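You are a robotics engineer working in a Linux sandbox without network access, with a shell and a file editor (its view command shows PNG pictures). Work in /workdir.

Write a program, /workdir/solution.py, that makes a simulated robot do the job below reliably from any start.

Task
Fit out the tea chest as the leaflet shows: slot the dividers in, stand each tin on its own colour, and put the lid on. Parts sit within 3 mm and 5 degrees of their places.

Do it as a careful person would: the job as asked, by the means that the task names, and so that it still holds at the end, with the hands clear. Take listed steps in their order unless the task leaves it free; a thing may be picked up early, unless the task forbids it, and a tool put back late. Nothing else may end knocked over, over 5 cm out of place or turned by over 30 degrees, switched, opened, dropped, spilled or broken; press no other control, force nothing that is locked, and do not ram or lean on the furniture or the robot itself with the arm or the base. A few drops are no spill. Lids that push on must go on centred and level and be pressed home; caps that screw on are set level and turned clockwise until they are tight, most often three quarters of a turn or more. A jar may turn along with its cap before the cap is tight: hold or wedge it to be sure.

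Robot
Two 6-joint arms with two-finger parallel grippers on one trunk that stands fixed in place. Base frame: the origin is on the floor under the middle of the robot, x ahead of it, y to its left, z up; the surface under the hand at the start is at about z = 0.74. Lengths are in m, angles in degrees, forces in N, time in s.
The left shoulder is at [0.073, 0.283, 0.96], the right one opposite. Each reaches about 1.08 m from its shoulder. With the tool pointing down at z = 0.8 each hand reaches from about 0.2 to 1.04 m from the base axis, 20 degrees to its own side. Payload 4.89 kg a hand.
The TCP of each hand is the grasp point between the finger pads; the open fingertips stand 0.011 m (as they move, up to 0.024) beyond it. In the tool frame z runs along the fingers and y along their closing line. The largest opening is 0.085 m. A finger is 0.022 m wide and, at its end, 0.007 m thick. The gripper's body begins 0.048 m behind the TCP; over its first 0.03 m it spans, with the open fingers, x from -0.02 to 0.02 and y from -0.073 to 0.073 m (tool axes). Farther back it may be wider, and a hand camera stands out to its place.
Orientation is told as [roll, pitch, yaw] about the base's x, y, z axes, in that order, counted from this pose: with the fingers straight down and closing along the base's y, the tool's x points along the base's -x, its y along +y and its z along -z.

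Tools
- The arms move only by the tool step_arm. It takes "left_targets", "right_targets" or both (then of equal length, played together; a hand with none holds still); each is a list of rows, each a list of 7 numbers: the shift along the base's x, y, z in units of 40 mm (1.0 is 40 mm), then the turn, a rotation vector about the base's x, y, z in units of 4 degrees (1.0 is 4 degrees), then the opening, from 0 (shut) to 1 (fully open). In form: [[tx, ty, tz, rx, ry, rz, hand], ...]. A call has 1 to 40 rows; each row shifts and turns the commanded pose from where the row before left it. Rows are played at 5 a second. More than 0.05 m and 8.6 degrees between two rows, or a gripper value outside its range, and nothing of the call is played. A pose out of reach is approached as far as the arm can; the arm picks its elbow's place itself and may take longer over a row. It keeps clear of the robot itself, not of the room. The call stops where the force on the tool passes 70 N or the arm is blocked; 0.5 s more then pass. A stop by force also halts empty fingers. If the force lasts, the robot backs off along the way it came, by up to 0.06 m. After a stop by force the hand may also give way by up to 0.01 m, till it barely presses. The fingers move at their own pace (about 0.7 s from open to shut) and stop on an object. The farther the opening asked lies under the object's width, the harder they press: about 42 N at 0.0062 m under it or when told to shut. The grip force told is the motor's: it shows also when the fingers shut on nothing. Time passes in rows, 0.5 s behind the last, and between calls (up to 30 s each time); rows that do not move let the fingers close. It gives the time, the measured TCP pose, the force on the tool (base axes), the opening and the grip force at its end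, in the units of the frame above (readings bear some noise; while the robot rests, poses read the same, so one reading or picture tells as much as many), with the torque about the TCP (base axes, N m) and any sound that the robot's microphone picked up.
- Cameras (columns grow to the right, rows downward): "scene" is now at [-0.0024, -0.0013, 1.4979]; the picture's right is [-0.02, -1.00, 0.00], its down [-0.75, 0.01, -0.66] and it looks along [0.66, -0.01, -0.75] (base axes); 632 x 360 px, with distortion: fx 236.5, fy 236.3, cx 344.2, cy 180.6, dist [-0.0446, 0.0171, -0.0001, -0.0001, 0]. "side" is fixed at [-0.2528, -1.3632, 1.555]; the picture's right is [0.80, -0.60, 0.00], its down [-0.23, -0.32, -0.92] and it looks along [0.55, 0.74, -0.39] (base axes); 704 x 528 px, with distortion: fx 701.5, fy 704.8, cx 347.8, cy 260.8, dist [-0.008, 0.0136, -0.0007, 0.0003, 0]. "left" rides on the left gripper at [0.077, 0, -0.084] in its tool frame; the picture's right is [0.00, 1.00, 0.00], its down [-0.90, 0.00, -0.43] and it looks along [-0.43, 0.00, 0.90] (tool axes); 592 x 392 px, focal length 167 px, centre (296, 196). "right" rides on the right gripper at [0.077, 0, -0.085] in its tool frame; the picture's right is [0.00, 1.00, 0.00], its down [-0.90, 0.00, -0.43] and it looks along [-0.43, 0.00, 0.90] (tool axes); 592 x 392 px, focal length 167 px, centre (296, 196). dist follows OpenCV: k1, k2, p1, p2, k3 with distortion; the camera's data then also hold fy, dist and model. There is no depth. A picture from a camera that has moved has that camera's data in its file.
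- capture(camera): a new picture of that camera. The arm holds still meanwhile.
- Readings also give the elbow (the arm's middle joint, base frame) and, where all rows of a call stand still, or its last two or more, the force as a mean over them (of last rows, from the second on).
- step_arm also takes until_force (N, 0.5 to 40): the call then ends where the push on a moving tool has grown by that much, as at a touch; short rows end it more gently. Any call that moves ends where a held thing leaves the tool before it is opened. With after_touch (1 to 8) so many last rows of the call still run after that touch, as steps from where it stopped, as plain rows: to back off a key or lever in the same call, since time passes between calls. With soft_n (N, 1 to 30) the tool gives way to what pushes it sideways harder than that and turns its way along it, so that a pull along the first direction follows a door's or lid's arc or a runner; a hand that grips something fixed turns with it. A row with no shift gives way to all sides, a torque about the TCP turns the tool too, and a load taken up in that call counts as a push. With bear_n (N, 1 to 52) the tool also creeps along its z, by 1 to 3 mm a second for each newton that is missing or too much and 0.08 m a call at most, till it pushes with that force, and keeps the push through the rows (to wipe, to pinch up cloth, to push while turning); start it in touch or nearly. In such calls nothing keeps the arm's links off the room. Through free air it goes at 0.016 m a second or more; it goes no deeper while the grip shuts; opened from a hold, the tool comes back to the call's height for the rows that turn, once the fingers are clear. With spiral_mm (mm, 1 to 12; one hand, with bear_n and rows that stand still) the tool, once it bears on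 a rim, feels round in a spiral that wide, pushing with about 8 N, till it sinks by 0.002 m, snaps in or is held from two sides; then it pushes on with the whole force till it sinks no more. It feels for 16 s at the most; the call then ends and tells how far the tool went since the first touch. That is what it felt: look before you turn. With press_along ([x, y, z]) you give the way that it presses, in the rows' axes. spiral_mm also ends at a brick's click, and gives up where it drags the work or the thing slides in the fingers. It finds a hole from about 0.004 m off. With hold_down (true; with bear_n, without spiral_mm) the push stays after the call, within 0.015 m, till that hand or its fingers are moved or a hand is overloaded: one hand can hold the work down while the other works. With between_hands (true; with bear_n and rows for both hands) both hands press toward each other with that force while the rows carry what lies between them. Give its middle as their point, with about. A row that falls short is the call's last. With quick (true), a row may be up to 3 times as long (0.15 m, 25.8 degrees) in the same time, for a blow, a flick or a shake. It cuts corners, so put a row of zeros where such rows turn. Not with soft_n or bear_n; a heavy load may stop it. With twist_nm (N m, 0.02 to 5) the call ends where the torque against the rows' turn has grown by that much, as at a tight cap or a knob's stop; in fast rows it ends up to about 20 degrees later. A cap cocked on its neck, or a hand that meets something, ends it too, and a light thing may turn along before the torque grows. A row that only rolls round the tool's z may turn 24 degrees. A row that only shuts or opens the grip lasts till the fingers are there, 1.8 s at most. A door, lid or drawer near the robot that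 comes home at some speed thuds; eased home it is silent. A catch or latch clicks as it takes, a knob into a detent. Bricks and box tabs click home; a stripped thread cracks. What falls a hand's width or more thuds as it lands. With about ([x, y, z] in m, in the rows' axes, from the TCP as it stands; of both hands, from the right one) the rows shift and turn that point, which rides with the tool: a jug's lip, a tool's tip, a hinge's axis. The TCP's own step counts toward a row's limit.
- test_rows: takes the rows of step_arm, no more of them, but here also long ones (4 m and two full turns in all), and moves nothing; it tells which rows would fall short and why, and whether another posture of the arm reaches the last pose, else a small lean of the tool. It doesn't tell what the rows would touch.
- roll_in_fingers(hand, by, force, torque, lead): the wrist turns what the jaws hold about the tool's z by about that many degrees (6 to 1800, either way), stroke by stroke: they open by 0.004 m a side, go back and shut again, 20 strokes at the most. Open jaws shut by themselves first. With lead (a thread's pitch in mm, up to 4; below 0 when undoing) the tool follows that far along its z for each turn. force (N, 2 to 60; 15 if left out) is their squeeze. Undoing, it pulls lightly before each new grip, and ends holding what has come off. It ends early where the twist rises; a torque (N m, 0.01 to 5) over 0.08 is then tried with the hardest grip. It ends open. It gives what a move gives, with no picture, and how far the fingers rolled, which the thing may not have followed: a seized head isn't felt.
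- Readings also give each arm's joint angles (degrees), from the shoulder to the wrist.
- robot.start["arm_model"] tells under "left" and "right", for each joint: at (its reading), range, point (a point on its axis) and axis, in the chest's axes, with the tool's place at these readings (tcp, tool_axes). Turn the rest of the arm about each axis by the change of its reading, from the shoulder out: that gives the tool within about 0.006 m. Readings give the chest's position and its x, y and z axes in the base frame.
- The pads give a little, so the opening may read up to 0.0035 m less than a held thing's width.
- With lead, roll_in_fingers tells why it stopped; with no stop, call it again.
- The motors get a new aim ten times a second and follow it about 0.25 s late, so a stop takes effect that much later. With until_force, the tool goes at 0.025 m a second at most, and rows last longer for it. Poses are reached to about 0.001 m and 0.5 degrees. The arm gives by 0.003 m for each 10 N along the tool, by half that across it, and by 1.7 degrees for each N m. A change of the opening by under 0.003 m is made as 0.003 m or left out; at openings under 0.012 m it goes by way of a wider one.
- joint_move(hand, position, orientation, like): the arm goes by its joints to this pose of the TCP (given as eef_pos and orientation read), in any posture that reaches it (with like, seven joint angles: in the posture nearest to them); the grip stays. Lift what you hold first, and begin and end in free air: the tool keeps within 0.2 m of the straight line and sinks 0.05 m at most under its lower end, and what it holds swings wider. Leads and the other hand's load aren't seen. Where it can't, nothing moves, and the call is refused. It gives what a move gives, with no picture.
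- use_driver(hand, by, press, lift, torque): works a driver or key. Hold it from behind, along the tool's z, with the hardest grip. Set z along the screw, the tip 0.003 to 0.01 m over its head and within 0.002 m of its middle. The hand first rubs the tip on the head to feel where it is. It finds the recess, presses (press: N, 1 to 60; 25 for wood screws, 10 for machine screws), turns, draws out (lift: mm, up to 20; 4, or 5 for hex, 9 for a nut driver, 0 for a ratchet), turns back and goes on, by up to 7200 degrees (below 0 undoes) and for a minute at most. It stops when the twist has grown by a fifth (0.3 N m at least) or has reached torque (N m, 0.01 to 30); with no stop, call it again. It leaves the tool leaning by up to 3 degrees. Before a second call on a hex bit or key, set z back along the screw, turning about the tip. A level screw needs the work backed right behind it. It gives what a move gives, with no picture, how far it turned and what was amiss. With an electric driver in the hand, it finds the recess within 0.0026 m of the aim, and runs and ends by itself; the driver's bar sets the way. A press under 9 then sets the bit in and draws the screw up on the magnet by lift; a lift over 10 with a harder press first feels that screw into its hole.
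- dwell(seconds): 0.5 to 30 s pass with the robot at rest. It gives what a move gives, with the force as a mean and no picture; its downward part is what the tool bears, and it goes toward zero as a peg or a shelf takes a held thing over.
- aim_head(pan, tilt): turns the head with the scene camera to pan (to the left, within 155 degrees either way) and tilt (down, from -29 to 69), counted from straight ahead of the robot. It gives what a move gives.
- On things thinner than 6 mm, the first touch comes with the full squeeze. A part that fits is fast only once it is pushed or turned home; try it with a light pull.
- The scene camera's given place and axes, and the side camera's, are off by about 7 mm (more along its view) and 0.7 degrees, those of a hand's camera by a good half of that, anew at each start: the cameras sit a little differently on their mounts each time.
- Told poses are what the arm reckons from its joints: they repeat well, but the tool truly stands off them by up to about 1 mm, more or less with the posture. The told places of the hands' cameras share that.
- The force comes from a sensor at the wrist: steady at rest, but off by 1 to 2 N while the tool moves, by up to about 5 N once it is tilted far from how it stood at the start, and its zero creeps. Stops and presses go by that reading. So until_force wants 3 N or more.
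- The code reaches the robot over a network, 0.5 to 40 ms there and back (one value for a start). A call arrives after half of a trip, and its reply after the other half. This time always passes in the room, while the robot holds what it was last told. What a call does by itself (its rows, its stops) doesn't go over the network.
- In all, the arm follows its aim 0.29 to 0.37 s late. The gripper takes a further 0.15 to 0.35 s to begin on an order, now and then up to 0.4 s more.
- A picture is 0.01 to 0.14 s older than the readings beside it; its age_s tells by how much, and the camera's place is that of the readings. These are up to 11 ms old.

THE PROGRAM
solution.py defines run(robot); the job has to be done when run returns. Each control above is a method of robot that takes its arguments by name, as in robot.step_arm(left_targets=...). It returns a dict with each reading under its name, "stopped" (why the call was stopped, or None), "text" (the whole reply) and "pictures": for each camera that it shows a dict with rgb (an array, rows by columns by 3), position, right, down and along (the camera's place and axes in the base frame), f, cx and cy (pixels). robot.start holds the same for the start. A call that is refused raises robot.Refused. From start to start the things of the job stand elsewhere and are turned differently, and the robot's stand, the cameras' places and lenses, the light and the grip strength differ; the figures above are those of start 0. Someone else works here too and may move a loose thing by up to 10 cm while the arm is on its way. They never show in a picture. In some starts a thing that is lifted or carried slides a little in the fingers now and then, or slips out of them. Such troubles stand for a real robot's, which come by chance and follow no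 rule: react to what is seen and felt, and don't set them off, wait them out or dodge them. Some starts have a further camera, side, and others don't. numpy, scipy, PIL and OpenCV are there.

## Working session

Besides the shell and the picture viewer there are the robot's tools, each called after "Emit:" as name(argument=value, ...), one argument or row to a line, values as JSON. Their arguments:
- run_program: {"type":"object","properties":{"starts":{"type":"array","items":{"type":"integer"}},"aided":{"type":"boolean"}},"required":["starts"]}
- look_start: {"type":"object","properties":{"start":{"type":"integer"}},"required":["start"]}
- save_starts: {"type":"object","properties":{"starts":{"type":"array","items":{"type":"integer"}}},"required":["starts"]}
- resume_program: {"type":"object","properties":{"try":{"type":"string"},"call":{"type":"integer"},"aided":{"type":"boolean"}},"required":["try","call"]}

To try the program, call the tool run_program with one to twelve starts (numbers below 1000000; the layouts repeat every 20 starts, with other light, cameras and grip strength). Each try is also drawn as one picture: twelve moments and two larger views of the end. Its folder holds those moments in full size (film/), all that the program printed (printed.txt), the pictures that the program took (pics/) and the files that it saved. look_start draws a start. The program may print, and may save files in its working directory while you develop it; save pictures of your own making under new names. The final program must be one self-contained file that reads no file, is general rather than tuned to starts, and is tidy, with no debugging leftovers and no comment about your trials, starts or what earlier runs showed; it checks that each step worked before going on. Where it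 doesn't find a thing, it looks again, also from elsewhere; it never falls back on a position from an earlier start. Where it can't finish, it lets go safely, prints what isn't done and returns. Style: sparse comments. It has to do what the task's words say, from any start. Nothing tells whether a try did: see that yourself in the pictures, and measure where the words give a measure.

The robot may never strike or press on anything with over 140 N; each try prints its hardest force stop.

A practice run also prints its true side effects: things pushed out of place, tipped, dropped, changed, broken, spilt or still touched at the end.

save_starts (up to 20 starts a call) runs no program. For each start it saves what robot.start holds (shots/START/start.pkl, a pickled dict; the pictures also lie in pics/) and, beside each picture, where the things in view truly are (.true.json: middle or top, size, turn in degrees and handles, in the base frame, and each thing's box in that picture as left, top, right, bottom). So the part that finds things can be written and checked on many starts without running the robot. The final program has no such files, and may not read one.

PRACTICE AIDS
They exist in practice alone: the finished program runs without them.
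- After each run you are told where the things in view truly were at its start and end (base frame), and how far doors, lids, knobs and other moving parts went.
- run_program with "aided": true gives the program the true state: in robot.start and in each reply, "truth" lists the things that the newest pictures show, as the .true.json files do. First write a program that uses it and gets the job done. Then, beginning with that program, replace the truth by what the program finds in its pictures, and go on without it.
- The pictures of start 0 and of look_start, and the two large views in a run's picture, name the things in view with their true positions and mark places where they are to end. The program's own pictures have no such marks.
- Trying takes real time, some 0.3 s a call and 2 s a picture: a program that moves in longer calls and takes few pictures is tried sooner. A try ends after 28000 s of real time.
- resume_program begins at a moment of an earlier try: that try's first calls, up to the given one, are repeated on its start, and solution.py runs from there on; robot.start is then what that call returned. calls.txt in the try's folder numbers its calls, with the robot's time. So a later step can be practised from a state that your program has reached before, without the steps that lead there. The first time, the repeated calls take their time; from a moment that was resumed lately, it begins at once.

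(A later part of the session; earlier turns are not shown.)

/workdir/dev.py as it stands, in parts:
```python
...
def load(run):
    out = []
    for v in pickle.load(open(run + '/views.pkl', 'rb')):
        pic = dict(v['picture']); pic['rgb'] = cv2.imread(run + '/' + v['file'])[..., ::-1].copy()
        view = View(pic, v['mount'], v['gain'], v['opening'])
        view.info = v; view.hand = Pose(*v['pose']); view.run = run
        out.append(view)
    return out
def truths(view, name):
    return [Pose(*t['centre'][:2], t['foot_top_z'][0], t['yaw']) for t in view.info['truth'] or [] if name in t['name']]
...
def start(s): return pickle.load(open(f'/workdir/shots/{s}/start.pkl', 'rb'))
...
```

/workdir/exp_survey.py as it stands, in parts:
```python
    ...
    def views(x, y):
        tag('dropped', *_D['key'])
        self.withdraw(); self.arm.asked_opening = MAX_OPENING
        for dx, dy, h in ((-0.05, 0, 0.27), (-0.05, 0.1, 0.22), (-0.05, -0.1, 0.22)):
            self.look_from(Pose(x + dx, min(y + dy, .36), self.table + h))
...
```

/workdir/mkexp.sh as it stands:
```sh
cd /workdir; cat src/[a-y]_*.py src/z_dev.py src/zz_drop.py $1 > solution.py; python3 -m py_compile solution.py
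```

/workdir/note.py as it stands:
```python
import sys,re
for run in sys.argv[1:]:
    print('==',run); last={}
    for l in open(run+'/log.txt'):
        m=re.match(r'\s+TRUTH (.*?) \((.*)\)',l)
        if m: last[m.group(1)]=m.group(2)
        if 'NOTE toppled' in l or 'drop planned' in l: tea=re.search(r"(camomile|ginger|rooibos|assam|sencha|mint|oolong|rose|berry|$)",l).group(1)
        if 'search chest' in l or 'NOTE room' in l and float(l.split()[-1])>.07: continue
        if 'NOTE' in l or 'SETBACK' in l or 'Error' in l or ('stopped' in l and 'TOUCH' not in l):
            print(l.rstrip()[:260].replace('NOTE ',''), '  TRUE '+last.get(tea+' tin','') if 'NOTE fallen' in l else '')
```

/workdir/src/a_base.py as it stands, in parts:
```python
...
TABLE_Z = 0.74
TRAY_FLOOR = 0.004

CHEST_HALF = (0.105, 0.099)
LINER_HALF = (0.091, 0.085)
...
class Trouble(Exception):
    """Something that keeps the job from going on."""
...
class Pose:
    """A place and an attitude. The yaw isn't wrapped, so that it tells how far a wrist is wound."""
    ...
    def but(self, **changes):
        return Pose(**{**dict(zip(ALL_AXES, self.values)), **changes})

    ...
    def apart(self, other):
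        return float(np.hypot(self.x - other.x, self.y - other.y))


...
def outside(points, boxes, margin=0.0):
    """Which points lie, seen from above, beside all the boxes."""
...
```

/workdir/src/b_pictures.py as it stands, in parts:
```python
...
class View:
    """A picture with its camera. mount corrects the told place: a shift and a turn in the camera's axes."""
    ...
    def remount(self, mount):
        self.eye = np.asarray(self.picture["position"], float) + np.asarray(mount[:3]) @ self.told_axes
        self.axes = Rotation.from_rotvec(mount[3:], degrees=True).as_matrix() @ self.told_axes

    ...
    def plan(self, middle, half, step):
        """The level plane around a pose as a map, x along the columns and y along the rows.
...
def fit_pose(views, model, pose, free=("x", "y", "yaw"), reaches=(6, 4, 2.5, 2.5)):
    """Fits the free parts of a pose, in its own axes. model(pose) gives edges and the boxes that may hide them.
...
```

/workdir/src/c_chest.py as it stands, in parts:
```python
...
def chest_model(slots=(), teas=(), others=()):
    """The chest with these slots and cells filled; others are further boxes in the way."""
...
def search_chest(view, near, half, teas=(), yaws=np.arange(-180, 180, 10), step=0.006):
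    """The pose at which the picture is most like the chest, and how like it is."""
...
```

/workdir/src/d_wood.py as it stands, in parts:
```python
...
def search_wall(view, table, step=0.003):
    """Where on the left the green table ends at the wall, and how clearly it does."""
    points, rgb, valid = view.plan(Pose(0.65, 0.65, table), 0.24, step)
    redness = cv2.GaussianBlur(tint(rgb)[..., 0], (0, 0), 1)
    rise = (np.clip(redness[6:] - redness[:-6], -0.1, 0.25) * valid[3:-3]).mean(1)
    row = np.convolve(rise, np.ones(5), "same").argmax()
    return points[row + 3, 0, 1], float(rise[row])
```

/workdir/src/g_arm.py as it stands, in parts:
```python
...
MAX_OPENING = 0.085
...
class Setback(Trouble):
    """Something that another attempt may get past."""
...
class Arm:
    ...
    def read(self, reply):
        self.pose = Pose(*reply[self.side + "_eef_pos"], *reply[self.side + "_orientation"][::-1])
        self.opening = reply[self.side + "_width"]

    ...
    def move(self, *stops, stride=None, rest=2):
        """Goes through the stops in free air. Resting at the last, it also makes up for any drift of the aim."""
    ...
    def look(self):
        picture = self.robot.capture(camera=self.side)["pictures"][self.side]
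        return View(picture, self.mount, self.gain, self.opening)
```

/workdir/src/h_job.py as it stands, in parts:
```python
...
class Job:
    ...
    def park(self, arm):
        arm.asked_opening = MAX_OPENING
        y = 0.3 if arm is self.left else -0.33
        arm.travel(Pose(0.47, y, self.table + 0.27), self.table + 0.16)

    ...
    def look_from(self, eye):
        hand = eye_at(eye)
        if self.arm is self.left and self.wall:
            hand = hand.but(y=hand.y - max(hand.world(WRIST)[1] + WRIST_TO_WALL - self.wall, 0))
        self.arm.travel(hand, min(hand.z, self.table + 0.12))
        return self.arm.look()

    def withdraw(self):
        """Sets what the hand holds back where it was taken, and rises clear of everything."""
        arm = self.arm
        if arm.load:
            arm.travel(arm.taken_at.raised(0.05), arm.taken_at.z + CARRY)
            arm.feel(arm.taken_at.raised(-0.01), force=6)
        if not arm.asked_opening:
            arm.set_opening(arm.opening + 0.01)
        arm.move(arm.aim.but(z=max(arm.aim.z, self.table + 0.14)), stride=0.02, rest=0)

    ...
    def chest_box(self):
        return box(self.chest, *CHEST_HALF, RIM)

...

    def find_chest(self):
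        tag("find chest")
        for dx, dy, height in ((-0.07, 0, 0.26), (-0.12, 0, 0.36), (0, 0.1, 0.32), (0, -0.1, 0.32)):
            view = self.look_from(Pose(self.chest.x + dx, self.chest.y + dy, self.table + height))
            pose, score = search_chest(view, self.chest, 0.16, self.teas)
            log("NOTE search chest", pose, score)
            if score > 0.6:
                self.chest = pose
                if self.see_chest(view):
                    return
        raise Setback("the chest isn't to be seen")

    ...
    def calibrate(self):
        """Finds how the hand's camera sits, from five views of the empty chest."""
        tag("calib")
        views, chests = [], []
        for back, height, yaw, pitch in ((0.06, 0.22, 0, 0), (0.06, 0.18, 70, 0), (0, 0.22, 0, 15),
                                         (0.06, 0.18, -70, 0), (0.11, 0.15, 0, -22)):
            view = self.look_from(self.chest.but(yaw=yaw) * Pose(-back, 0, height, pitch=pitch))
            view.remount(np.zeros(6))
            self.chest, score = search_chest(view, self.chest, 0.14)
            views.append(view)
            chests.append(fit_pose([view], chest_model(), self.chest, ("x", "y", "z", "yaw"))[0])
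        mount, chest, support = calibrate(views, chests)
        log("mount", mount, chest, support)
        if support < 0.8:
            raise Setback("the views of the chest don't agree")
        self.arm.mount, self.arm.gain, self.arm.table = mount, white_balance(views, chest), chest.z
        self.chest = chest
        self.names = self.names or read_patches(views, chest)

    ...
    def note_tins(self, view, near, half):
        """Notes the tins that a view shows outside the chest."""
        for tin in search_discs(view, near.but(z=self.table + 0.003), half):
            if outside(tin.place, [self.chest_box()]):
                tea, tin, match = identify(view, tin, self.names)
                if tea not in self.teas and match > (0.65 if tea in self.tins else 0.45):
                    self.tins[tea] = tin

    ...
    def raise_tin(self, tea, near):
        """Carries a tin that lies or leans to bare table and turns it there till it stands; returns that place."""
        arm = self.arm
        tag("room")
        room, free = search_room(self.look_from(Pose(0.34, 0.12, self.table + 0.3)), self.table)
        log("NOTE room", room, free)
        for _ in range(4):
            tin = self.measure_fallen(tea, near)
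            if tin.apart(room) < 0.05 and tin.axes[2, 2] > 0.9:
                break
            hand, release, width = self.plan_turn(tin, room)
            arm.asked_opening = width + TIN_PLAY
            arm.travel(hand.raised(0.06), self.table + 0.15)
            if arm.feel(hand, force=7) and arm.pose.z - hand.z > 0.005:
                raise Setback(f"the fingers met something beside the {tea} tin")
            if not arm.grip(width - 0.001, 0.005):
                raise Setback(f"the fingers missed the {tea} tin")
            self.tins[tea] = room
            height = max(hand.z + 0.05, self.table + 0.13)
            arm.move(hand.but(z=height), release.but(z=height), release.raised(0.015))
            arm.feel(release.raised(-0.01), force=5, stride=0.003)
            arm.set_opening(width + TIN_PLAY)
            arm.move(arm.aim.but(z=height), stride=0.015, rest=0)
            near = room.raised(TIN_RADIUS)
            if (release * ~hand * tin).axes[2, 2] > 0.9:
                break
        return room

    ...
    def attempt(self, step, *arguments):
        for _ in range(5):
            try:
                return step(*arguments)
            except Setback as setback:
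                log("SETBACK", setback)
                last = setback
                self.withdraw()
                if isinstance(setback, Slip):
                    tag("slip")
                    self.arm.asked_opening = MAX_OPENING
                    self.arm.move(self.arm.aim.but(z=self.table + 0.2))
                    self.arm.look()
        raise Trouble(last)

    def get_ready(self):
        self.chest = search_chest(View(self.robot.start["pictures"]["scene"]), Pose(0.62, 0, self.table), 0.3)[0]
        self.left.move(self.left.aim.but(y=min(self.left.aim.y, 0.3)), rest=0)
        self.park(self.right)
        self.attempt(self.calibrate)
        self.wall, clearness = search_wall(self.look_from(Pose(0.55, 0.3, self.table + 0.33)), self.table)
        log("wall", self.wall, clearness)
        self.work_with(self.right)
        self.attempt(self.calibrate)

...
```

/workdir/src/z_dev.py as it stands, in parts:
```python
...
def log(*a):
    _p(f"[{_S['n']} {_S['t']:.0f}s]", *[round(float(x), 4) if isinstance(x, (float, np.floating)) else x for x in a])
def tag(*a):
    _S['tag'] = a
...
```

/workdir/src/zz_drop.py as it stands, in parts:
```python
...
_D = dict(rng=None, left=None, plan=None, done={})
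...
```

Emit:
run_program(
  starts=[2,9,13,17],
  aided=true,
)

```text
start 2: the program ran to its end; ended at 278 s after 138 calls; force stops 0; side effects: none; picture: runs/028_start2/film.png
truly, at the start (base frame, m): tea chest middle [0.643, 0.003, 0.761], turned 172.0 degrees; long divider middle [0.679, -0.172, 0.76], turned -4.0 degrees; short divider middle [0.675, -0.228, 0.76], turned -4.0 degrees; long divider middle [0.677, -0.2, 0.76], turned -4.0 degrees; short divider middle [0.673, -0.256, 0.76], turned -4.0 degrees; rooibos tin middle [0.696, 0.206, 0.772], turned -106.0 degrees; ginger tin middle [0.641, 0.372, 0.772], turned -123.0 degrees; camomile tin middle [0.784, 0.272, 0.772], turned -72.0 degrees; mint tin middle [0.619, 0.217, 0.772], turned -89.0 degrees; sencha tin middle [0.794, 0.186, 0.772], turned -88.0 degrees; assam tin middle [0.718, 0.36, 0.772], turned -72.0 degrees; berry tin middle [0.55, 0.264, 0.768], turned 169.0 degrees; rose tin middle [0.796, 0.349, 0.772], turned -89.0 degrees; oolong tin middle [0.682, 0.281, 0.772], turned 157.0 degrees; glazed lid middle [0.665, -0.377, 0.776], turned -94.0 degrees; black tray middle [0.669, -0.317, 0.747], turned -94.0 degrees
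truly, at the end (base frame, m): tea chest middle [0.643, 0.003, 0.761], turned 172.0 degrees; long divider middle [0.679, -0.172, 0.76], turned -4.0 degrees; short divider middle [0.675, -0.228, 0.76], turned -4.0 degrees; long divider middle [0.677, -0.2, 0.76], turned -4.0 degrees; short divider middle [0.673, -0.256, 0.76], turned -4.0 degrees; rooibos tin middle [0.696, 0.206, 0.772], turned -106.0 degrees; ginger tin middle [0.636, -0.054, 0.776], turned 172.0 degrees; camomile tin middle [0.573, -0.047, 0.776], turned 172.0 degrees; mint tin middle [0.619, 0.217, 0.772], turned -89.0 degrees; sencha tin middle [0.794, 0.186, 0.772], turned -88.0 degrees; assam tin middle [0.718, 0.36, 0.772], turned -72.0 degrees; berry tin middle [0.55, 0.264, 0.768], turned 169.0 degrees; rose tin middle [0.796, 0.349, 0.772], turned -89.0 degrees; oolong tin middle [0.59, 0.068, 0.776], turned 172.0 degrees; glazed lid middle [0.665, -0.377, 0.776], turned -94.0 degrees; leaflet middle [0.978, -0.04, 0.873], turned -88.0 degrees
END calls 138 cpu 36

start 9: the program ran to its end; ended at 346 s after 158 calls; force stops 0; side effects: none; picture: runs/028_start9/film.png
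truly, at the start (base frame, m): tea chest middle [0.655, 0.007, 0.761], turned -96.0 degrees; long divider middle [0.634, -0.168, 0.76], turned 0.0 degrees; short divider middle [0.633, -0.224, 0.76], turned 0.0 degrees; long divider middle [0.634, -0.196, 0.76], turned 0.0 degrees; short divider middle [0.633, -0.252, 0.76], turned 0.0 degrees; rooibos tin middle [0.688, 0.206, 0.772], turned -94.0 degrees; ginger tin middle [0.599, 0.356, 0.772], turned -111.0 degrees; camomile tin middle [0.778, 0.287, 0.772], turned -121.0 degrees; mint tin middle [0.59, 0.187, 0.772], turned -44.0 degrees; sencha tin middle [0.766, 0.212, 0.772], turned -111.0 degrees; assam tin middle [0.677, 0.362, 0.772], turned -60.0 degrees; berry tin middle [0.604, 0.278, 0.772], turned -94.0 degrees; rose tin middle [0.754, 0.367, 0.772], turned -77.0 degrees; oolong tin middle [0.682, 0.284, 0.772], turned -111.0 degrees; glazed lid middle [0.632, -0.373, 0.776], turned -90.0 degrees; cream tray middle [0.682, 0.284, 0.747], turned -86.0 degrees
truly, at the end (base frame, m): tea chest middle [0.655, 0.007, 0.761], turned -96.0 degrees; long divider middle [0.634, -0.168, 0.76], turned 0.0 degrees; short divider middle [0.633, -0.224, 0.76], turned 0.0 degrees; long divider middle [0.634, -0.196, 0.76], turned 0.0 degrees; short divider middle [0.633, -0.252, 0.76], turned 0.0 degrees; rooibos tin middle [0.688, 0.206, 0.772], turned -94.0 degrees; ginger tin middle [0.713, 0.001, 0.776], turned -95.0 degrees; camomile tin middle [0.778, 0.287, 0.772], turned -121.0 degrees; mint tin middle [0.59, 0.187, 0.772], turned -44.0 degrees; sencha tin middle [0.766, 0.212, 0.772], turned -111.0 degrees; assam tin middle [0.677, 0.362, 0.772], turned -60.0 degrees; berry tin middle [0.604,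 0.278, 0.772], turned -94.0 degrees; rose tin middle [0.423, 0.565, 0.761], turned 154.0 degrees; oolong tin middle [0.589, -0.048, 0.776], turned -97.0 degrees; glazed lid middle [0.632, -0.373, 0.776], turned -90.0 degrees; leaflet middle [0.975, 0.077, 0.873], turned -92.0 degrees
END calls 158 cpu 90

start 13: the program ran to its end; ended at 370 s after 178 calls; force stops 0; side effects: none; picture: runs/028_start13/film.png
truly, at the start (base frame, m): tea chest middle [0.612, -0.02, 0.761], turned -99.0 degrees; long divider middle [0.643, -0.207, 0.76], turned -12.0 degrees; short divider middle [0.632, -0.262, 0.76], turned -12.0 degrees; long divider middle [0.638, -0.235, 0.76], turned -12.0 degrees; short divider middle [0.626, -0.29, 0.76], turned -12.0 degrees; rooibos tin middle [0.628, 0.19, 0.772], turned -93.0 degrees; ginger tin middle [0.536, 0.338, 0.772], turned -110.0 degrees; camomile tin middle [0.699, 0.275, 0.772], turned -59.0 degrees; mint tin middle [0.551, 0.183, 0.772], turned -76.0 degrees; sencha tin middle [0.457, 0.155, 0.768], turned 73.0 degrees; assam tin middle [0.614, 0.345, 0.772], turned -59.0 degrees; berry tin middle [0.543, 0.26, 0.772], turned -93.0 degrees; rose tin middle [0.691, 0.353, 0.772], turned -76.0 degrees; oolong tin middle [0.621, 0.268, 0.772], turned -110.0 degrees; glazed lid middle [0.601, -0.408, 0.776], turned -102.0 degrees; black tray middle [0.614, -0.349, 0.747], turned -102.0 degrees
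truly, at the end (base frame, m): tea chest middle [0.612, -0.02, 0.761], turned -99.0 degrees; long divider middle [0.643, -0.207, 0.76], turned -12.0 degrees; short divider middle [0.632, -0.262, 0.76], turned -12.0 degrees; long divider middle [0.638, -0.235, 0.76], turned -12.0 degrees; short divider middle [0.626, -0.29, 0.76], turned -12.0 degrees; rooibos tin middle [0.679, 0.033, 0.776], turned -100.0 degrees; ginger tin middle [0.536, 0.338, 0.772], turned -110.0 degrees; camomile tin middle [0.699, 0.275, 0.772], turned -59.0 degrees; mint tin middle [0.551, 0.183, 0.772], turned -76.0 degrees; sencha tin middle [0.457, 0.155, 0.768], turned 73.0 degrees; assam tin middle [0.614, 0.345, 0.772], turned -59.0 degrees; berry tin middle [0.542, 0.26, 0.772], turned -92.0 degrees; rose tin middle [0.556, -0.011, 0.776], turned -99.0 degrees; oolong tin middle [0.59, 0.291, 0.766], turned -19.0 degrees; glazed lid middle [0.601, -0.408, 0.776], turned -102.0 degrees; leaflet middle [0.891, -0.036, 0.873], turned -90.0 degrees
END calls 178 cpu 72

start 17: the program ran to its end; ended at 412 s after 186 calls; force stops 0; side effects: none; picture: runs/028_start17/film.png
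truly, at the start (base frame, m): tea chest middle [0.624, 0.007, 0.761], turned -96.0 degrees; long divider middle [0.682, -0.176, 0.76], turned -4.0 degrees; short divider middle [0.679, -0.232, 0.76], turned -4.0 degrees; long divider middle [0.68, -0.204, 0.76], turned -4.0 degrees; short divider middle [0.677, -0.26, 0.76], turned -4.0 degrees; rooibos tin middle [0.656, 0.227, 0.772], turned -3.0 degrees; ginger tin middle [0.6, 0.383, 0.772], turned -122.0 degrees; camomile tin middle [0.752, 0.295, 0.772], turned 111.0 degrees; mint tin middle [0.581, 0.228, 0.772], turned -88.0 degrees; sencha tin middle [0.736, 0.209, 0.772], turned -122.0 degrees; assam tin middle [0.677, 0.373, 0.772], turned -71.0 degrees; berry tin middle [0.59, 0.306, 0.772], turned -105.0 degrees; rose tin middle [0.755, 0.364, 0.772], turned -88.0 degrees; oolong tin middle [0.668, 0.296, 0.772], turned -122.0 degrees; glazed lid middle [0.668, -0.38, 0.776], turned -94.0 degrees; black tray middle [0.672, -0.32, 0.747], turned -94.0 degrees
truly, at the end (base frame, m): tea chest middle [0.624, 0.007, 0.761], turned -96.0 degrees; long divider middle [0.682, -0.176, 0.76], turned -4.0 degrees; short divider middle [0.679, -0.232, 0.76], turned -4.0 degrees; long divider middle [0.68, -0.204, 0.76], turned -4.0 degrees; short divider middle [0.677, -0.26, 0.76], turned -4.0 degrees; rooibos tin middle [0.657, 0.226, 0.772], turned -2.0 degrees; ginger tin middle [0.6, 0.383, 0.772], turned -122.0 degrees; camomile tin middle [0.752, 0.295, 0.772], turned 111.0 degrees; mint tin middle [0.581, 0.228, 0.772], turned -88.0 degrees; sencha tin middle [0.624, 0.007, 0.776], turned -96.0 degrees; assam tin middle [0.677, 0.373, 0.772], turned -71.0 degrees; berry tin middle [0.59, 0.306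, 0.772], turned -106.0 degrees; rose tin middle [0.566, 0.011, 0.776], turned -96.0 degrees; oolong tin middle [0.629, 0.275, 0.765], turned -28.0 degrees; glazed lid middle [0.668, -0.38, 0.776], turned -94.0 degrees; leaflet middle [0.923, -0.021, 0.873], turned -90.0 degrees
END calls 186 cpu 97
```

```bash
cd /workdir && python3 note.py runs/028_* | cut -c1-210
```

```text
== runs/028_start13
[30 66s] toppled oolong 
[39 93s] SETBACK the left arm fell short of its aim 
[41 94s] SETBACK the left arm fell short of its aim 
[43 96s] SETBACK the left arm fell short of its aim 
[45 98s] SETBACK the left arm fell short of its aim 
[47 100s] SETBACK the left arm fell short of its aim 
[48 101s] SETBACK gave up oolong the left arm fell short of its aim 
[63 131s] toppled rose 
[74 159s] blot <694.0 380.0 762.3 | 0.0 0.0 0.0> 
[90 186s] fallen <695.3 368.7 766.5 | 73.8 0.0 89.6> 0.8019 0.9314 15.0896   TRUE [0.697, 0.37, 0.766], -107.0, 90
[90 186s] turn <708.2 365.0 778.2 | -16.2 19.6 0.0> <360.0 106.5 774.0 | -90.0 20.0 0.0> 0.044 0.0113 91.4453 
[110 233s] fallen <360.4 121.1 762.3 | 0.8 0.0 88.0> 0.7648 0.4923 13.0634   TRUE [0.36, 0.121, 0.761], -179.0, 90
[110 233s] turn <360.2 139.6 773.1 | -89.2 -42.0 -0.0> <360.0 108.6 786.5 | -90.0 50.0 0.0> 0.044 0.0062 131.9099 
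[141 302s] recovered rose 
[153 327s] toppled rooibos 
[178 370s] recovered rooibos 
== runs/028_start17
[30 66s] toppled oolong 
[42 97s] blot <630.0 284.0 761.8 | 0.0 0.0 0.0> 
[58 127s] fallen <624.2 275.4 769.0 | -27.1 0.0 -74.1> 0.7007 4.1669 3.9006   TRUE [0.629, 0.275, 0.765], -28.0, 90
[58 127s] SETBACK gave up oolong there is no room for the fingers beside it 
[69 160s] toppled sencha 
[79 188s] blot <722.0 216.0 761.8 | 0.0 0.0 0.0> 
[93 208s] fallen <713.7 217.9 763.7 | 81.0 0.0 92.7> 0.981 4.2978 35.5458   TRUE [0.714, 0.217, 0.766], -99.0, 90
[93 208s] turn <714.3 217.8 775.7 | -9.0 2.7 0.0> <380.0 120.0 773.8 | -90.0 0.0 0.0> 0.044 0.0112 98.8955 
[114 259s] fallen <377.3 121.5 761.9 | 0.1 0.0 -89.3> 1.058 37.0563 3.6009   TRUE [0.377, 0.12, 0.762], -180.0, 90
[114 259s] turn <377.3 131.0 773.4 | -89.9 -39.3 -0.0> <380.0 108.6 777.3 | -90.0 50.0 0.0> 0.044 0.0114 143.2656 
[151 335s] recovered sencha 
[163 364s] toppled rose 
[186 412s] recovered rose 
== runs/028_start2
[32 69s] toppled oolong 
[51 104s] recovered oolong 
[67 138s] toppled camomile 
[91 188s] recovered camomile 
[102 213s] toppled ginger 
[138 278s] recovered ginger 
== runs/028_start9
[32 66s] toppled oolong 
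[45 100s] blot <658.0 288.0 762.4 | 0.0 0.0 0.0> 
[60 128s] fallen <654.0 280.7 771.0 | 71.9 0.0 -22.9> 0.462 2.7201 0.3568   TRUE [0.66, 0.282, 0.778], -109.0, 38
[60 128s] turn <658.1 279.3 779.4 | -18.1 -2.9 0.0> <380.0 112.8 774.5 | -90.0 20.0 0.0> 0.044 0.0072 155.6144 
[88 195s] recovered oolong 
[99 221s] toppled rose 
[109 252s] blot <414.0 556.0 762.4 | 0.0 0.0 0.0> 
[126 278s] fallen <422.4 561.4 765.5 | -59.1 0.0 -33.9> 0.294 0.3817 0.2512   TRUE [0.423, 0.565, 0.761], 154.0, 90
[126 278s] SETBACK gave up rose there is no room for the fingers beside it 
[137 309s] toppled ginger 
[158 346s] recovered ginger 
```

```bash
cd /workdir && awk '/\[30 66s/,/\[43 /' runs/028_start13/log.txt | cut -c1-520 | grep -v TRUTH
```

```text
[30 66s] NOTE toppled oolong
   31 l 13r [0.6193, 0.191, 0.8637] [0.0, -0.2, -90.1] w 0.0561 0.0 F [-0.2, 0.2, 0.2] [-0.04, -0.03, 0.01] ERR -0.5 0.0 -0.6 -0.1 -0.2 0.0
[32 69s] tin oolong oolong <602.5 297.4 743.3 | 69.0 0.0 0.0> 0.3889 0.1797
[32 69s] tin oolong ginger <621.9 268.6 743.3 | 72.0 0.0 0.0> 0.2778 0.4185
   33 l 14r [0.6565, 0.2405, 1.0157] [-0.1, 0.0, -0.2] w 0.0848 0.1 F [-0.3, -0.2, -0.4] [0.02, -0.05, -0.01] ERR -0.5 0.3 -0.6 -0.2 0.0 -0.1
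   35 l 6r [0.7567, 0.2401, 0.9562] [-0.1, 0.0, -0.2] w 0.0848 0.1 F [-0.2, -0.3, 0.1] [0.04, -0.03, 0.0] ERR -0.3 -0.1 -0.1 -0.2 0.0 -0.1
   37 l 12r [0.627, -0.0199, 1.0159] [-0.1, 0.0, -0.2] w 0.0848 0.0 F [0.2, 0.3, 0.1] [-0.03, 0.03, 0.01] ERR 0.0 -0.1 -0.4 -0.2 0.0 -0.1
   39 l 14r [0.6974, -0.2302, 0.8861] [0.0, -0.3, -76.8] w 0.0561 0.0 F [-0.5, 0.3, 0.6] [-0.04, -0.06, 0.0] left hand out of reach, approached as far as the arm can: row 11 (row 11: joint 3 at its end (1 is at the shoulder); short by 0.021 m and 6.0 degrees) ERR -13.9 37.8 21.8 13.2 -0.3 0.0
[39 93s] SETBACK the left arm fell short of its aim
   40 l 1r [0.6974, -0.2302, 0.8863] [0.1, -0.3, -76.7] w 0.0561 0.1 F [-0.2, 0.1, 0.4] [-0.02, -0.03, 0.01] ERR 0.0 0.0 0.2 0.1 0.0 0.1
   41 l 4r [0.6969, -0.2316, 0.8845] [0.1, -0.3, -77.2] w 0.0561 0.0 F [-0.6, 0.2, 0.7] [-0.03, -0.08, -0.01] left hand out of reach, approached as far as the arm can: row 1 (row 1: joint 3 at its end (1 is at the shoulder); short by 0.021 m and 6.0 degrees) ERR -14.4 36.4 20.2 12.8 -0.3 0.1
[41 94s] SETBACK the left arm fell short of its aim
   42 l 1r [0.6969, -0.2316, 0.8845] [0.1, -0.3, -77.2] w 0.0561 0.0 F [-0.5, 0.2, 0.6] [-0.02, -0.07, -0.01] ERR 0.0 0.0 0.0 0.0 0.0 0.0
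   43 l 4r [0.6974, -0.2328, 0.8834] [0.5, -0.4, -78.2] w 0.0561 0.2 F [0.1, 0.1, -0.1] [-0.02, -0.01, -0.01] left hand out of reach, approached as far as the arm can: row 1 (row 1: joint 3 at its end (1 is at the shoulder); short by 0.02 m and 6.0 degrees) ERR -13.9 35.2 19.1 11.8 -0.4 0.5
[43 96s] SETBACK the left arm fell short of its aim
```

```bash
cd /workdir && cat > t39.py <<'E'
from dev import *
import os
part=int(sys.argv[1])
for run in sorted(glob.glob('runs/023_*')+glob.glob('runs/027_*'))[part::2]:
    vs=[v for v in load(run) if v.info['tag'][0]=='calib']
    out=[]
    for v in vs:
        t=truths(v,'tea chest')
        if not t: continue
        v.remount(np.zeros(6)); p,s=search_chest(v,t[0].but(x=t[0].x+.02),.14); out.append('%.2f%s'%(s,'' if p.apart(t[0])<.012 else '!'))
    print(run,*out,flush=True)
sc=[]
for s in sorted(os.listdir('shots'),key=int)[part::2]:
    st=start(s); sc.append('%s:%.2f'%(s,search_chest(View(st['pictures']['scene']),Pose(.62,0,.74),.3)[1]))
print(*sc)
E
(python3 t39.py 0 > v/o0.txt & python3 t39.py 1 > v/o1.txt; wait); cat v/o0.txt v/o1.txt
```

```text
runs/023_start42 0.98 0.97 0.97 0.98 0.98 0.91 0.98 0.98 0.98 0.97 0.97
runs/023_start44 0.95 0.95 0.95 0.96 0.94 0.90 0.96 0.95 0.96 0.97 0.96
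runs/023_start46 0.94 0.93 0.95 0.93 0.95 0.87 0.96 0.95 0.96 0.95 0.95
runs/023_start48 0.97 0.96 0.97 0.97 0.96 0.91 0.97 0.97 0.97 0.96 0.97
runs/023_start50 0.96 0.96 0.97 0.97 0.97 0.97 0.98 0.97 0.97 0.97 0.97
runs/027_start1 0.95 0.93 0.95 0.96 0.96 0.94 0.95 0.89 0.95 0.95 0.91
runs/027_start14 0.97 0.96 0.97 0.98 0.98 0.94 0.97 0.95 0.97 0.97 0.96
runs/027_start18 0.97 0.96 0.98 0.97 0.96 0.98 0.97 0.98 0.97 0.96 0.90 0.97 0.97 0.97 0.97 0.97
0:0.90 2:0.89 4:0.92 6:0.90 8:0.91 10:0.92 12:0.91 14:0.91 16:0.89 18:0.90
runs/023_start43 0.97 0.96 0.97 0.97 0.97 0.89 0.98 0.96 0.97 0.97 0.97
runs/023_start45 0.97 0.96 0.97 0.97 0.97 0.89 0.97 0.97 0.96 0.96 0.97
runs/023_start47 0.97 0.96 0.96 0.97 0.97 0.96 0.96 0.95 0.96 0.97 0.96
runs/023_start49 0.93 0.94 0.94 0.93 0.94 0.88 0.94 0.93 0.94 0.93 0.93
runs/023_start51 0.97 0.97 0.97 0.97 0.97 0.95! 0.96 0.96 0.96 0.97 0.96
runs/027_start11 0.95 0.91 0.92 0.94 0.94 0.95 0.97 0.96 0.97 0.97 0.96
runs/027_start16 0.98 0.98 0.98 0.97 0.98 0.88 0.94 0.95 0.96 0.94 0.94
runs/027_start7 0.96 0.96 0.96 0.96 0.96 0.96 0.97 0.95 0.96 0.96 0.96
1:0.92 3:0.89 5:0.91 7:0.89 9:0.88 11:0.93 13:0.91 15:0.92 17:0.92 19:0.92
```

```bash
cd /workdir && python3 - <<'E'
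p='src/h_job.py'; s=open(p).read()
def rep(a,b):
    global s
    assert s.count(a)==1,(a,s.count(a))
    s=s.replace(a,b)
rep('''                if isinstance(setback, Slip):
                    tag("slip")
                    self.arm.asked_opening = MAX_OPENING
                    self.arm.move(self.arm.aim.but(z=self.table + 0.2))
                    self.arm.look()
''','')
rep('''            self.chest, score = search_chest(view, self.chest, 0.14)
            views.append(view)
            chests.append(fit_pose([view], chest_model(), self.chest, ("x", "y", "z", "yaw"))[0])
''','''            chest, score = search_chest(view, self.chest, 0.14)
            if score < 0.6:
                self.find_chest()
                raise Setback("the chest wasn't where it had been seen")
            self.chest = chest
            views.append(view)
            chests.append(fit_pose([view], chest_model(), chest, ("x", "y", "z", "yaw"))[0])
''')
rep('''    def find_chest(self):
''','''    def head_views(self):
        yield View(self.robot.start["pictures"]["scene"])
        for pan in (0, 25, -25):
            self.robot.aim_head(pan=pan, tilt=50)
            yield View(self.robot.capture(camera="scene")["pictures"]["scene"])

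    def spot_chest(self):
        for view in self.head_views():
            self.chest, score = search_chest(view, Pose(0.62, 0, self.table), 0.3)
            if score > 0.6:
                return
        raise Trouble("the chest isn't to be seen")

    def find_chest(self):
''')
rep('''    def withdraw(self):
''','''    def find_wall(self):
        """How far to the left the wall stands; without one in sight, how far the view is clear."""
        for x in (0.55, 0.48):
            wall, clearness = search_wall(self.look_from(Pose(x, 0.3, self.table + 0.33)), self.table)
            log("wall", wall, clearness)
            if clearness > 0.04:
                return wall
        return WALL_RANGE[1]

    def withdraw(self):
''')
rep('''        self.chest = search_chest(View(self.robot.start["pictures"]["scene"]), Pose(0.62, 0, self.table), 0.3)[0]
        self.left.move(self.left.aim.but(y=min(self.left.aim.y, 0.3)), rest=0)
        self.park(self.right)
        self.attempt(self.calibrate)
        self.wall, clearness = search_wall(self.look_from(Pose(0.55, 0.3, self.table + 0.33)), self.table)
        log("wall", self.wall, clearness)
''','''        self.left.move(self.left.aim.but(y=min(self.left.aim.y, 0.3)), rest=0)
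        self.park(self.right)
        self.spot_chest()
        self.attempt(self.calibrate)
        self.wall = self.attempt(self.find_wall)
''')
rep('''        log("NOTE room", room, free)
''','''        log("NOTE room", room, free)
        if free < 0.04:
            raise Trouble("there is no bare table to turn it on")
''')
rep('''        """Notes the tins that a view shows outside the chest."""''','''        """Notes the tins that a view shows outside the chest and within the left arm's reach."""''')
rep("if outside(tin.place, [self.chest_box()]):","if tin.y > self.chest.y - 0.15 and outside(tin.place, [self.chest_box()]):")
open(p,'w').write(s)
p='src/d_wood.py'; s=open(p).read()
rep('''    points, rgb, valid = view.plan(Pose(0.65, 0.65, table), 0.24, step)
''','''    points, rgb, valid = view.plan(Pose(0.65, np.mean(WALL_RANGE), table), np.ptp(WALL_RANGE) / 2, step)
''')
open(p,'w').write(s)
p='src/a_base.py'; s=open(p).read()
rep("TRAY_FLOOR = 0.004\n","TRAY_FLOOR = 0.004\nWALL_RANGE = (0.41, 0.89)\n")
open(p,'w').write(s)
E
cat > exp_all.py <<'E'
SEED = 5
_D['early'] = (4, 14)
_D['plan'] = lambda key: key[0] == 'stand_tin' and key[1] in ('camomile', 'assam', 'mint', 'oolong')
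_hv = Job.head_views
def _hv2(self):
    g = _hv(self); next(g); next(g)
    for v in g:
        log('NOTE head', search_chest(v, Pose(0.62, 0, self.table), 0.3)); yield v
Job.head_views = _hv2
E
sh mkexp.sh exp_all.py
```

```text
(no output)
```

Emit:
run_program(
  starts=[52,53,54,55],
  aided=true,
)

```text
start 52: the program ran to its end; ended at 1092 s after 542 calls; force stops 0; side effects: none; picture: runs/029_start52/film.png
truly, at the start (base frame, m): tea chest middle [0.57, 0.011, 0.761], turned -92.0 degrees; long divider middle [0.647, -0.172, 0.76], turned 3.0 degrees; short divider middle [0.65, -0.228, 0.76], turned 3.0 degrees; long divider middle [0.649, -0.2, 0.76], turned 3.0 degrees; short divider middle [0.651, -0.256, 0.76], turned 3.0 degrees; rooibos tin middle [0.631, 0.189, 0.772], turned -99.0 degrees; ginger tin middle [0.557, 0.347, 0.772], turned -116.0 degrees; camomile tin middle [0.711, 0.266, 0.772], turned -65.0 degrees; mint tin middle [0.553, 0.191, 0.772], turned -82.0 degrees; sencha tin middle [0.705, 0.167, 0.772], turned -46.0 degrees; assam tin middle [0.635, 0.345, 0.772], turned -65.0 degrees; berry tin middle [0.555, 0.269, 0.772], turned -99.0 degrees; rose tin middle [0.713, 0.344, 0.772], turned -82.0 degrees; oolong tin middle [0.633, 0.267, 0.772], turned -116.0 degrees; glazed lid middle [0.657, -0.377, 0.776], turned -87.0 degrees; cream tray middle [0.633, 0.267, 0.747], turned -91.0 degrees
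truly, at the end (base frame, m): tea chest middle [0.57, 0.011, 0.761], turned -92.0 degrees; long divider middle [0.599, 0.01, 0.764], turned 88.0 degrees; short divider middle [0.57, -0.02, 0.764], turned -2.0 degrees; long divider middle [0.542, 0.012, 0.764], turned 88.0 degrees; short divider middle [0.572, 0.042, 0.764], turned -2.0 degrees; rooibos tin middle [0.631, 0.071, 0.776], turned -92.0 degrees; ginger tin middle [0.629, 0.009, 0.776], turned -91.0 degrees; camomile tin middle [0.626, -0.053, 0.776], turned -91.0 degrees; mint tin middle [0.574, 0.073, 0.776], turned -92.0 degrees; sencha tin middle [0.571, 0.011, 0.776], turned -92.0 degrees; assam tin middle [0.568, -0.049, 0.776], turned -92.0 degrees; berry tin middle [0.515, 0.074, 0.776], turned -92.0 degrees; rose tin middle [0.513, 0.013, 0.776], turned -91.0 degrees; oolong tin middle [0.511, -0.049, 0.776], turned -93.0 degrees; glazed lid middle [0.571, 0.011, 0.806], turned -92.0 degrees; cream tray middle [0.633, 0.267, 0.747], turned -91.0 degrees
END calls 542 cpu 183

start 53: the program ran to its end; ended at 1137 s after 552 calls; force stops 0; side effects: none; picture: runs/029_start53/film.png
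truly, at the start (base frame, m): tea chest middle [0.612, -0.02, 0.761], turned -99.0 degrees; long divider middle [0.643, -0.207, 0.76], turned -12.0 degrees; short divider middle [0.632, -0.262, 0.76], turned -12.0 degrees; long divider middle [0.638, -0.235, 0.76], turned -12.0 degrees; short divider middle [0.626, -0.29, 0.76], turned -12.0 degrees; rooibos tin middle [0.628, 0.19, 0.772], turned -93.0 degrees; ginger tin middle [0.536, 0.338, 0.772], turned -110.0 degrees; camomile tin middle [0.699, 0.275, 0.772], turned -59.0 degrees; mint tin middle [0.551, 0.183, 0.772], turned -76.0 degrees; sencha tin middle [0.457, 0.155, 0.768], turned 73.0 degrees; assam tin middle [0.614, 0.345, 0.772], turned -59.0 degrees; berry tin middle [0.543, 0.26, 0.772], turned -93.0 degrees; rose tin middle [0.691, 0.353, 0.772], turned -76.0 degrees; oolong tin middle [0.621, 0.268, 0.772], turned -110.0 degrees; glazed lid middle [0.601, -0.408, 0.776], turned -102.0 degrees; cream tray middle [0.621, 0.268, 0.747], turned -85.0 degrees
truly, at the end (base frame, m): tea chest middle [0.612, -0.02, 0.761], turned -99.0 degrees; long divider middle [0.641, -0.025, 0.764], turned 81.0 degrees; short divider middle [0.607, -0.051, 0.764], turned -9.0 degrees; long divider middle [0.584, -0.015, 0.764], turned 81.0 degrees; short divider middle [0.617, 0.01, 0.764], turned -9.0 degrees; rooibos tin middle [0.68, 0.032, 0.776], turned -100.0 degrees; ginger tin middle [0.669, -0.03, 0.776], turned -99.0 degrees; camomile tin middle [0.661, -0.09, 0.776], turned -100.0 degrees; mint tin middle [0.623, 0.041, 0.776], turned -99.0 degrees; sencha tin middle [0.612, -0.019, 0.776], turned -99.0 degrees; assam tin middle [0.604, -0.081, 0.776], turned -99.0 degrees; berry tin middle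 [0.564, 0.05, 0.776], turned -99.0 degrees; rose tin middle [0.556, -0.011, 0.776], turned -99.0 degrees; oolong tin middle [0.545, -0.072, 0.776], turned -99.0 degrees; glazed lid middle [0.613, -0.02, 0.806], turned -99.0 degrees; black tray middle [0.614, -0.349, 0.747], turned -102.0 degrees
END calls 552 cpu 198

start 54: the program ran to its end; ended at 1247 s after 602 calls; force stops 0; side effects: none; picture: runs/029_start54/film.png
truly, at the start (base frame, m): tea chest middle [0.649, 0.062, 0.761], turned -83.0 degrees; long divider middle [0.678, -0.124, 0.76], turned -3.0 degrees; short divider middle [0.674, -0.18, 0.76], turned -3.0 degrees; long divider middle [0.676, -0.152, 0.76], turned -3.0 degrees; short divider middle [0.673, -0.208, 0.76], turned -3.0 degrees; rooibos tin middle [0.63, 0.281, 0.772], turned -99.0 degrees; ginger tin middle [0.555, 0.438, 0.772], turned -116.0 degrees; camomile tin middle [0.709, 0.358, 0.772], turned -65.0 degrees; mint tin middle [0.549, 0.261, 0.772], turned 121.0 degrees; sencha tin middle [0.714, 0.27, 0.772], turned -102.0 degrees; assam tin middle [0.633, 0.437, 0.772], turned -65.0 degrees; berry tin middle [0.553, 0.36, 0.772], turned -99.0 degrees; rose tin middle [0.711, 0.436, 0.772], turned -82.0 degrees; oolong tin middle [0.631, 0.359, 0.772], turned -116.0 degrees; glazed lid middle [0.666, -0.328, 0.776], turned -93.0 degrees; black tray middle [0.669, -0.268, 0.747], turned -93.0 degrees
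truly, at the end (base frame, m): tea chest middle [0.649, 0.062, 0.761], turned -83.0 degrees; long divider middle [0.678, 0.066, 0.764], turned -82.0 degrees; short divider middle [0.654, 0.031, 0.764], turned 7.0 degrees; long divider middle [0.621, 0.058, 0.764], turned -83.0 degrees; short divider middle [0.646, 0.093, 0.764], turned 7.0 degrees; rooibos tin middle [0.698, 0.13, 0.776], turned -82.0 degrees; ginger tin middle [0.708, 0.069, 0.776], turned -82.0 degrees; camomile tin middle [0.715, 0.009, 0.776], turned -83.0 degrees; mint tin middle [0.642, 0.123, 0.776], turned -82.0 degrees; sencha tin middle [0.65, 0.063, 0.776], turned -83.0 degrees; assam tin middle [0.657, 0.001, 0.776], turned -83.0 degrees; berry tin middle [0.585, 0.116, 0.776], turned -83.0 degrees; rose tin middle [0.592, 0.054, 0.776], turned -83.0 degrees; oolong tin middle [0.6, -0.007, 0.776], turned -82.0 degrees; glazed lid middle [0.65, 0.062, 0.806], turned -82.0 degrees; cream tray middle [0.631, 0.359, 0.747], turned -91.0 degrees
END calls 602 cpu 228

start 55: the program ran to its end; ended at 1284 s after 634 calls; force stops 0; side effects: none; picture: runs/029_start55/film.png
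truly, at the start (base frame, m): tea chest middle [0.664, -0.003, 0.761], turned -91.0 degrees; long divider middle [0.693, -0.207, 0.76], turned -21.0 degrees; short divider middle [0.673, -0.259, 0.76], turned -21.0 degrees; long divider middle [0.683, -0.233, 0.76], turned -21.0 degrees; short divider middle [0.663, -0.285, 0.76], turned -21.0 degrees; rooibos tin middle [0.506, 0.148, 0.768], turned 124.0 degrees; ginger tin middle [0.568, 0.343, 0.772], turned -112.0 degrees; camomile tin middle [0.748, 0.283, 0.772], turned 84.0 degrees; mint tin middle [0.577, 0.187, 0.772], turned -78.0 degrees; sencha tin middle [0.733, 0.197, 0.772], turned -112.0 degrees; assam tin middle [0.646, 0.348, 0.772], turned -61.0 degrees; berry tin middle [0.619, 0.268, 0.772], turned -157.0 degrees; rose tin middle [0.723, 0.352, 0.772], turned -78.0 degrees; oolong tin middle [0.645, 0.193, 0.772], turned 11.0 degrees; glazed lid middle [0.62, -0.398, 0.776], turned -111.0 degrees; cream tray middle [0.65, 0.27, 0.747], turned -87.0 degrees
truly, at the end (base frame, m): tea chest middle [0.664, -0.003, 0.761], turned -91.0 degrees; long divider middle [0.694, -0.004, 0.764], turned 89.0 degrees; short divider middle [0.664, -0.034, 0.764], turned -1.0 degrees; long divider middle [0.636, -0.003, 0.764], turned 89.0 degrees; short divider middle [0.665, 0.027, 0.764], turned -1.0 degrees; rooibos tin middle [0.724, 0.057, 0.776], turned -90.0 degrees; ginger tin middle [0.723, -0.003, 0.776], turned -90.0 degrees; camomile tin middle [0.723, -0.067, 0.776], turned -91.0 degrees; mint tin middle [0.665, 0.058, 0.776], turned -91.0 degrees; sencha tin middle [0.666, -0.003, 0.776], turned -91.0 degrees; assam tin middle [0.663, -0.066, 0.776], turned -91.0 degrees; berry tin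 middle [0.607, 0.06, 0.776], turned -91.0 degrees; rose tin middle [0.606, -0.003, 0.776], turned -91.0 degrees; oolong tin middle [0.607, -0.064, 0.776], turned -91.0 degrees; glazed lid middle [0.665, -0.004, 0.806], turned -90.0 degrees; black tray middle [0.641, -0.342, 0.747], turned -111.0 degrees
END calls 634 cpu 208
```

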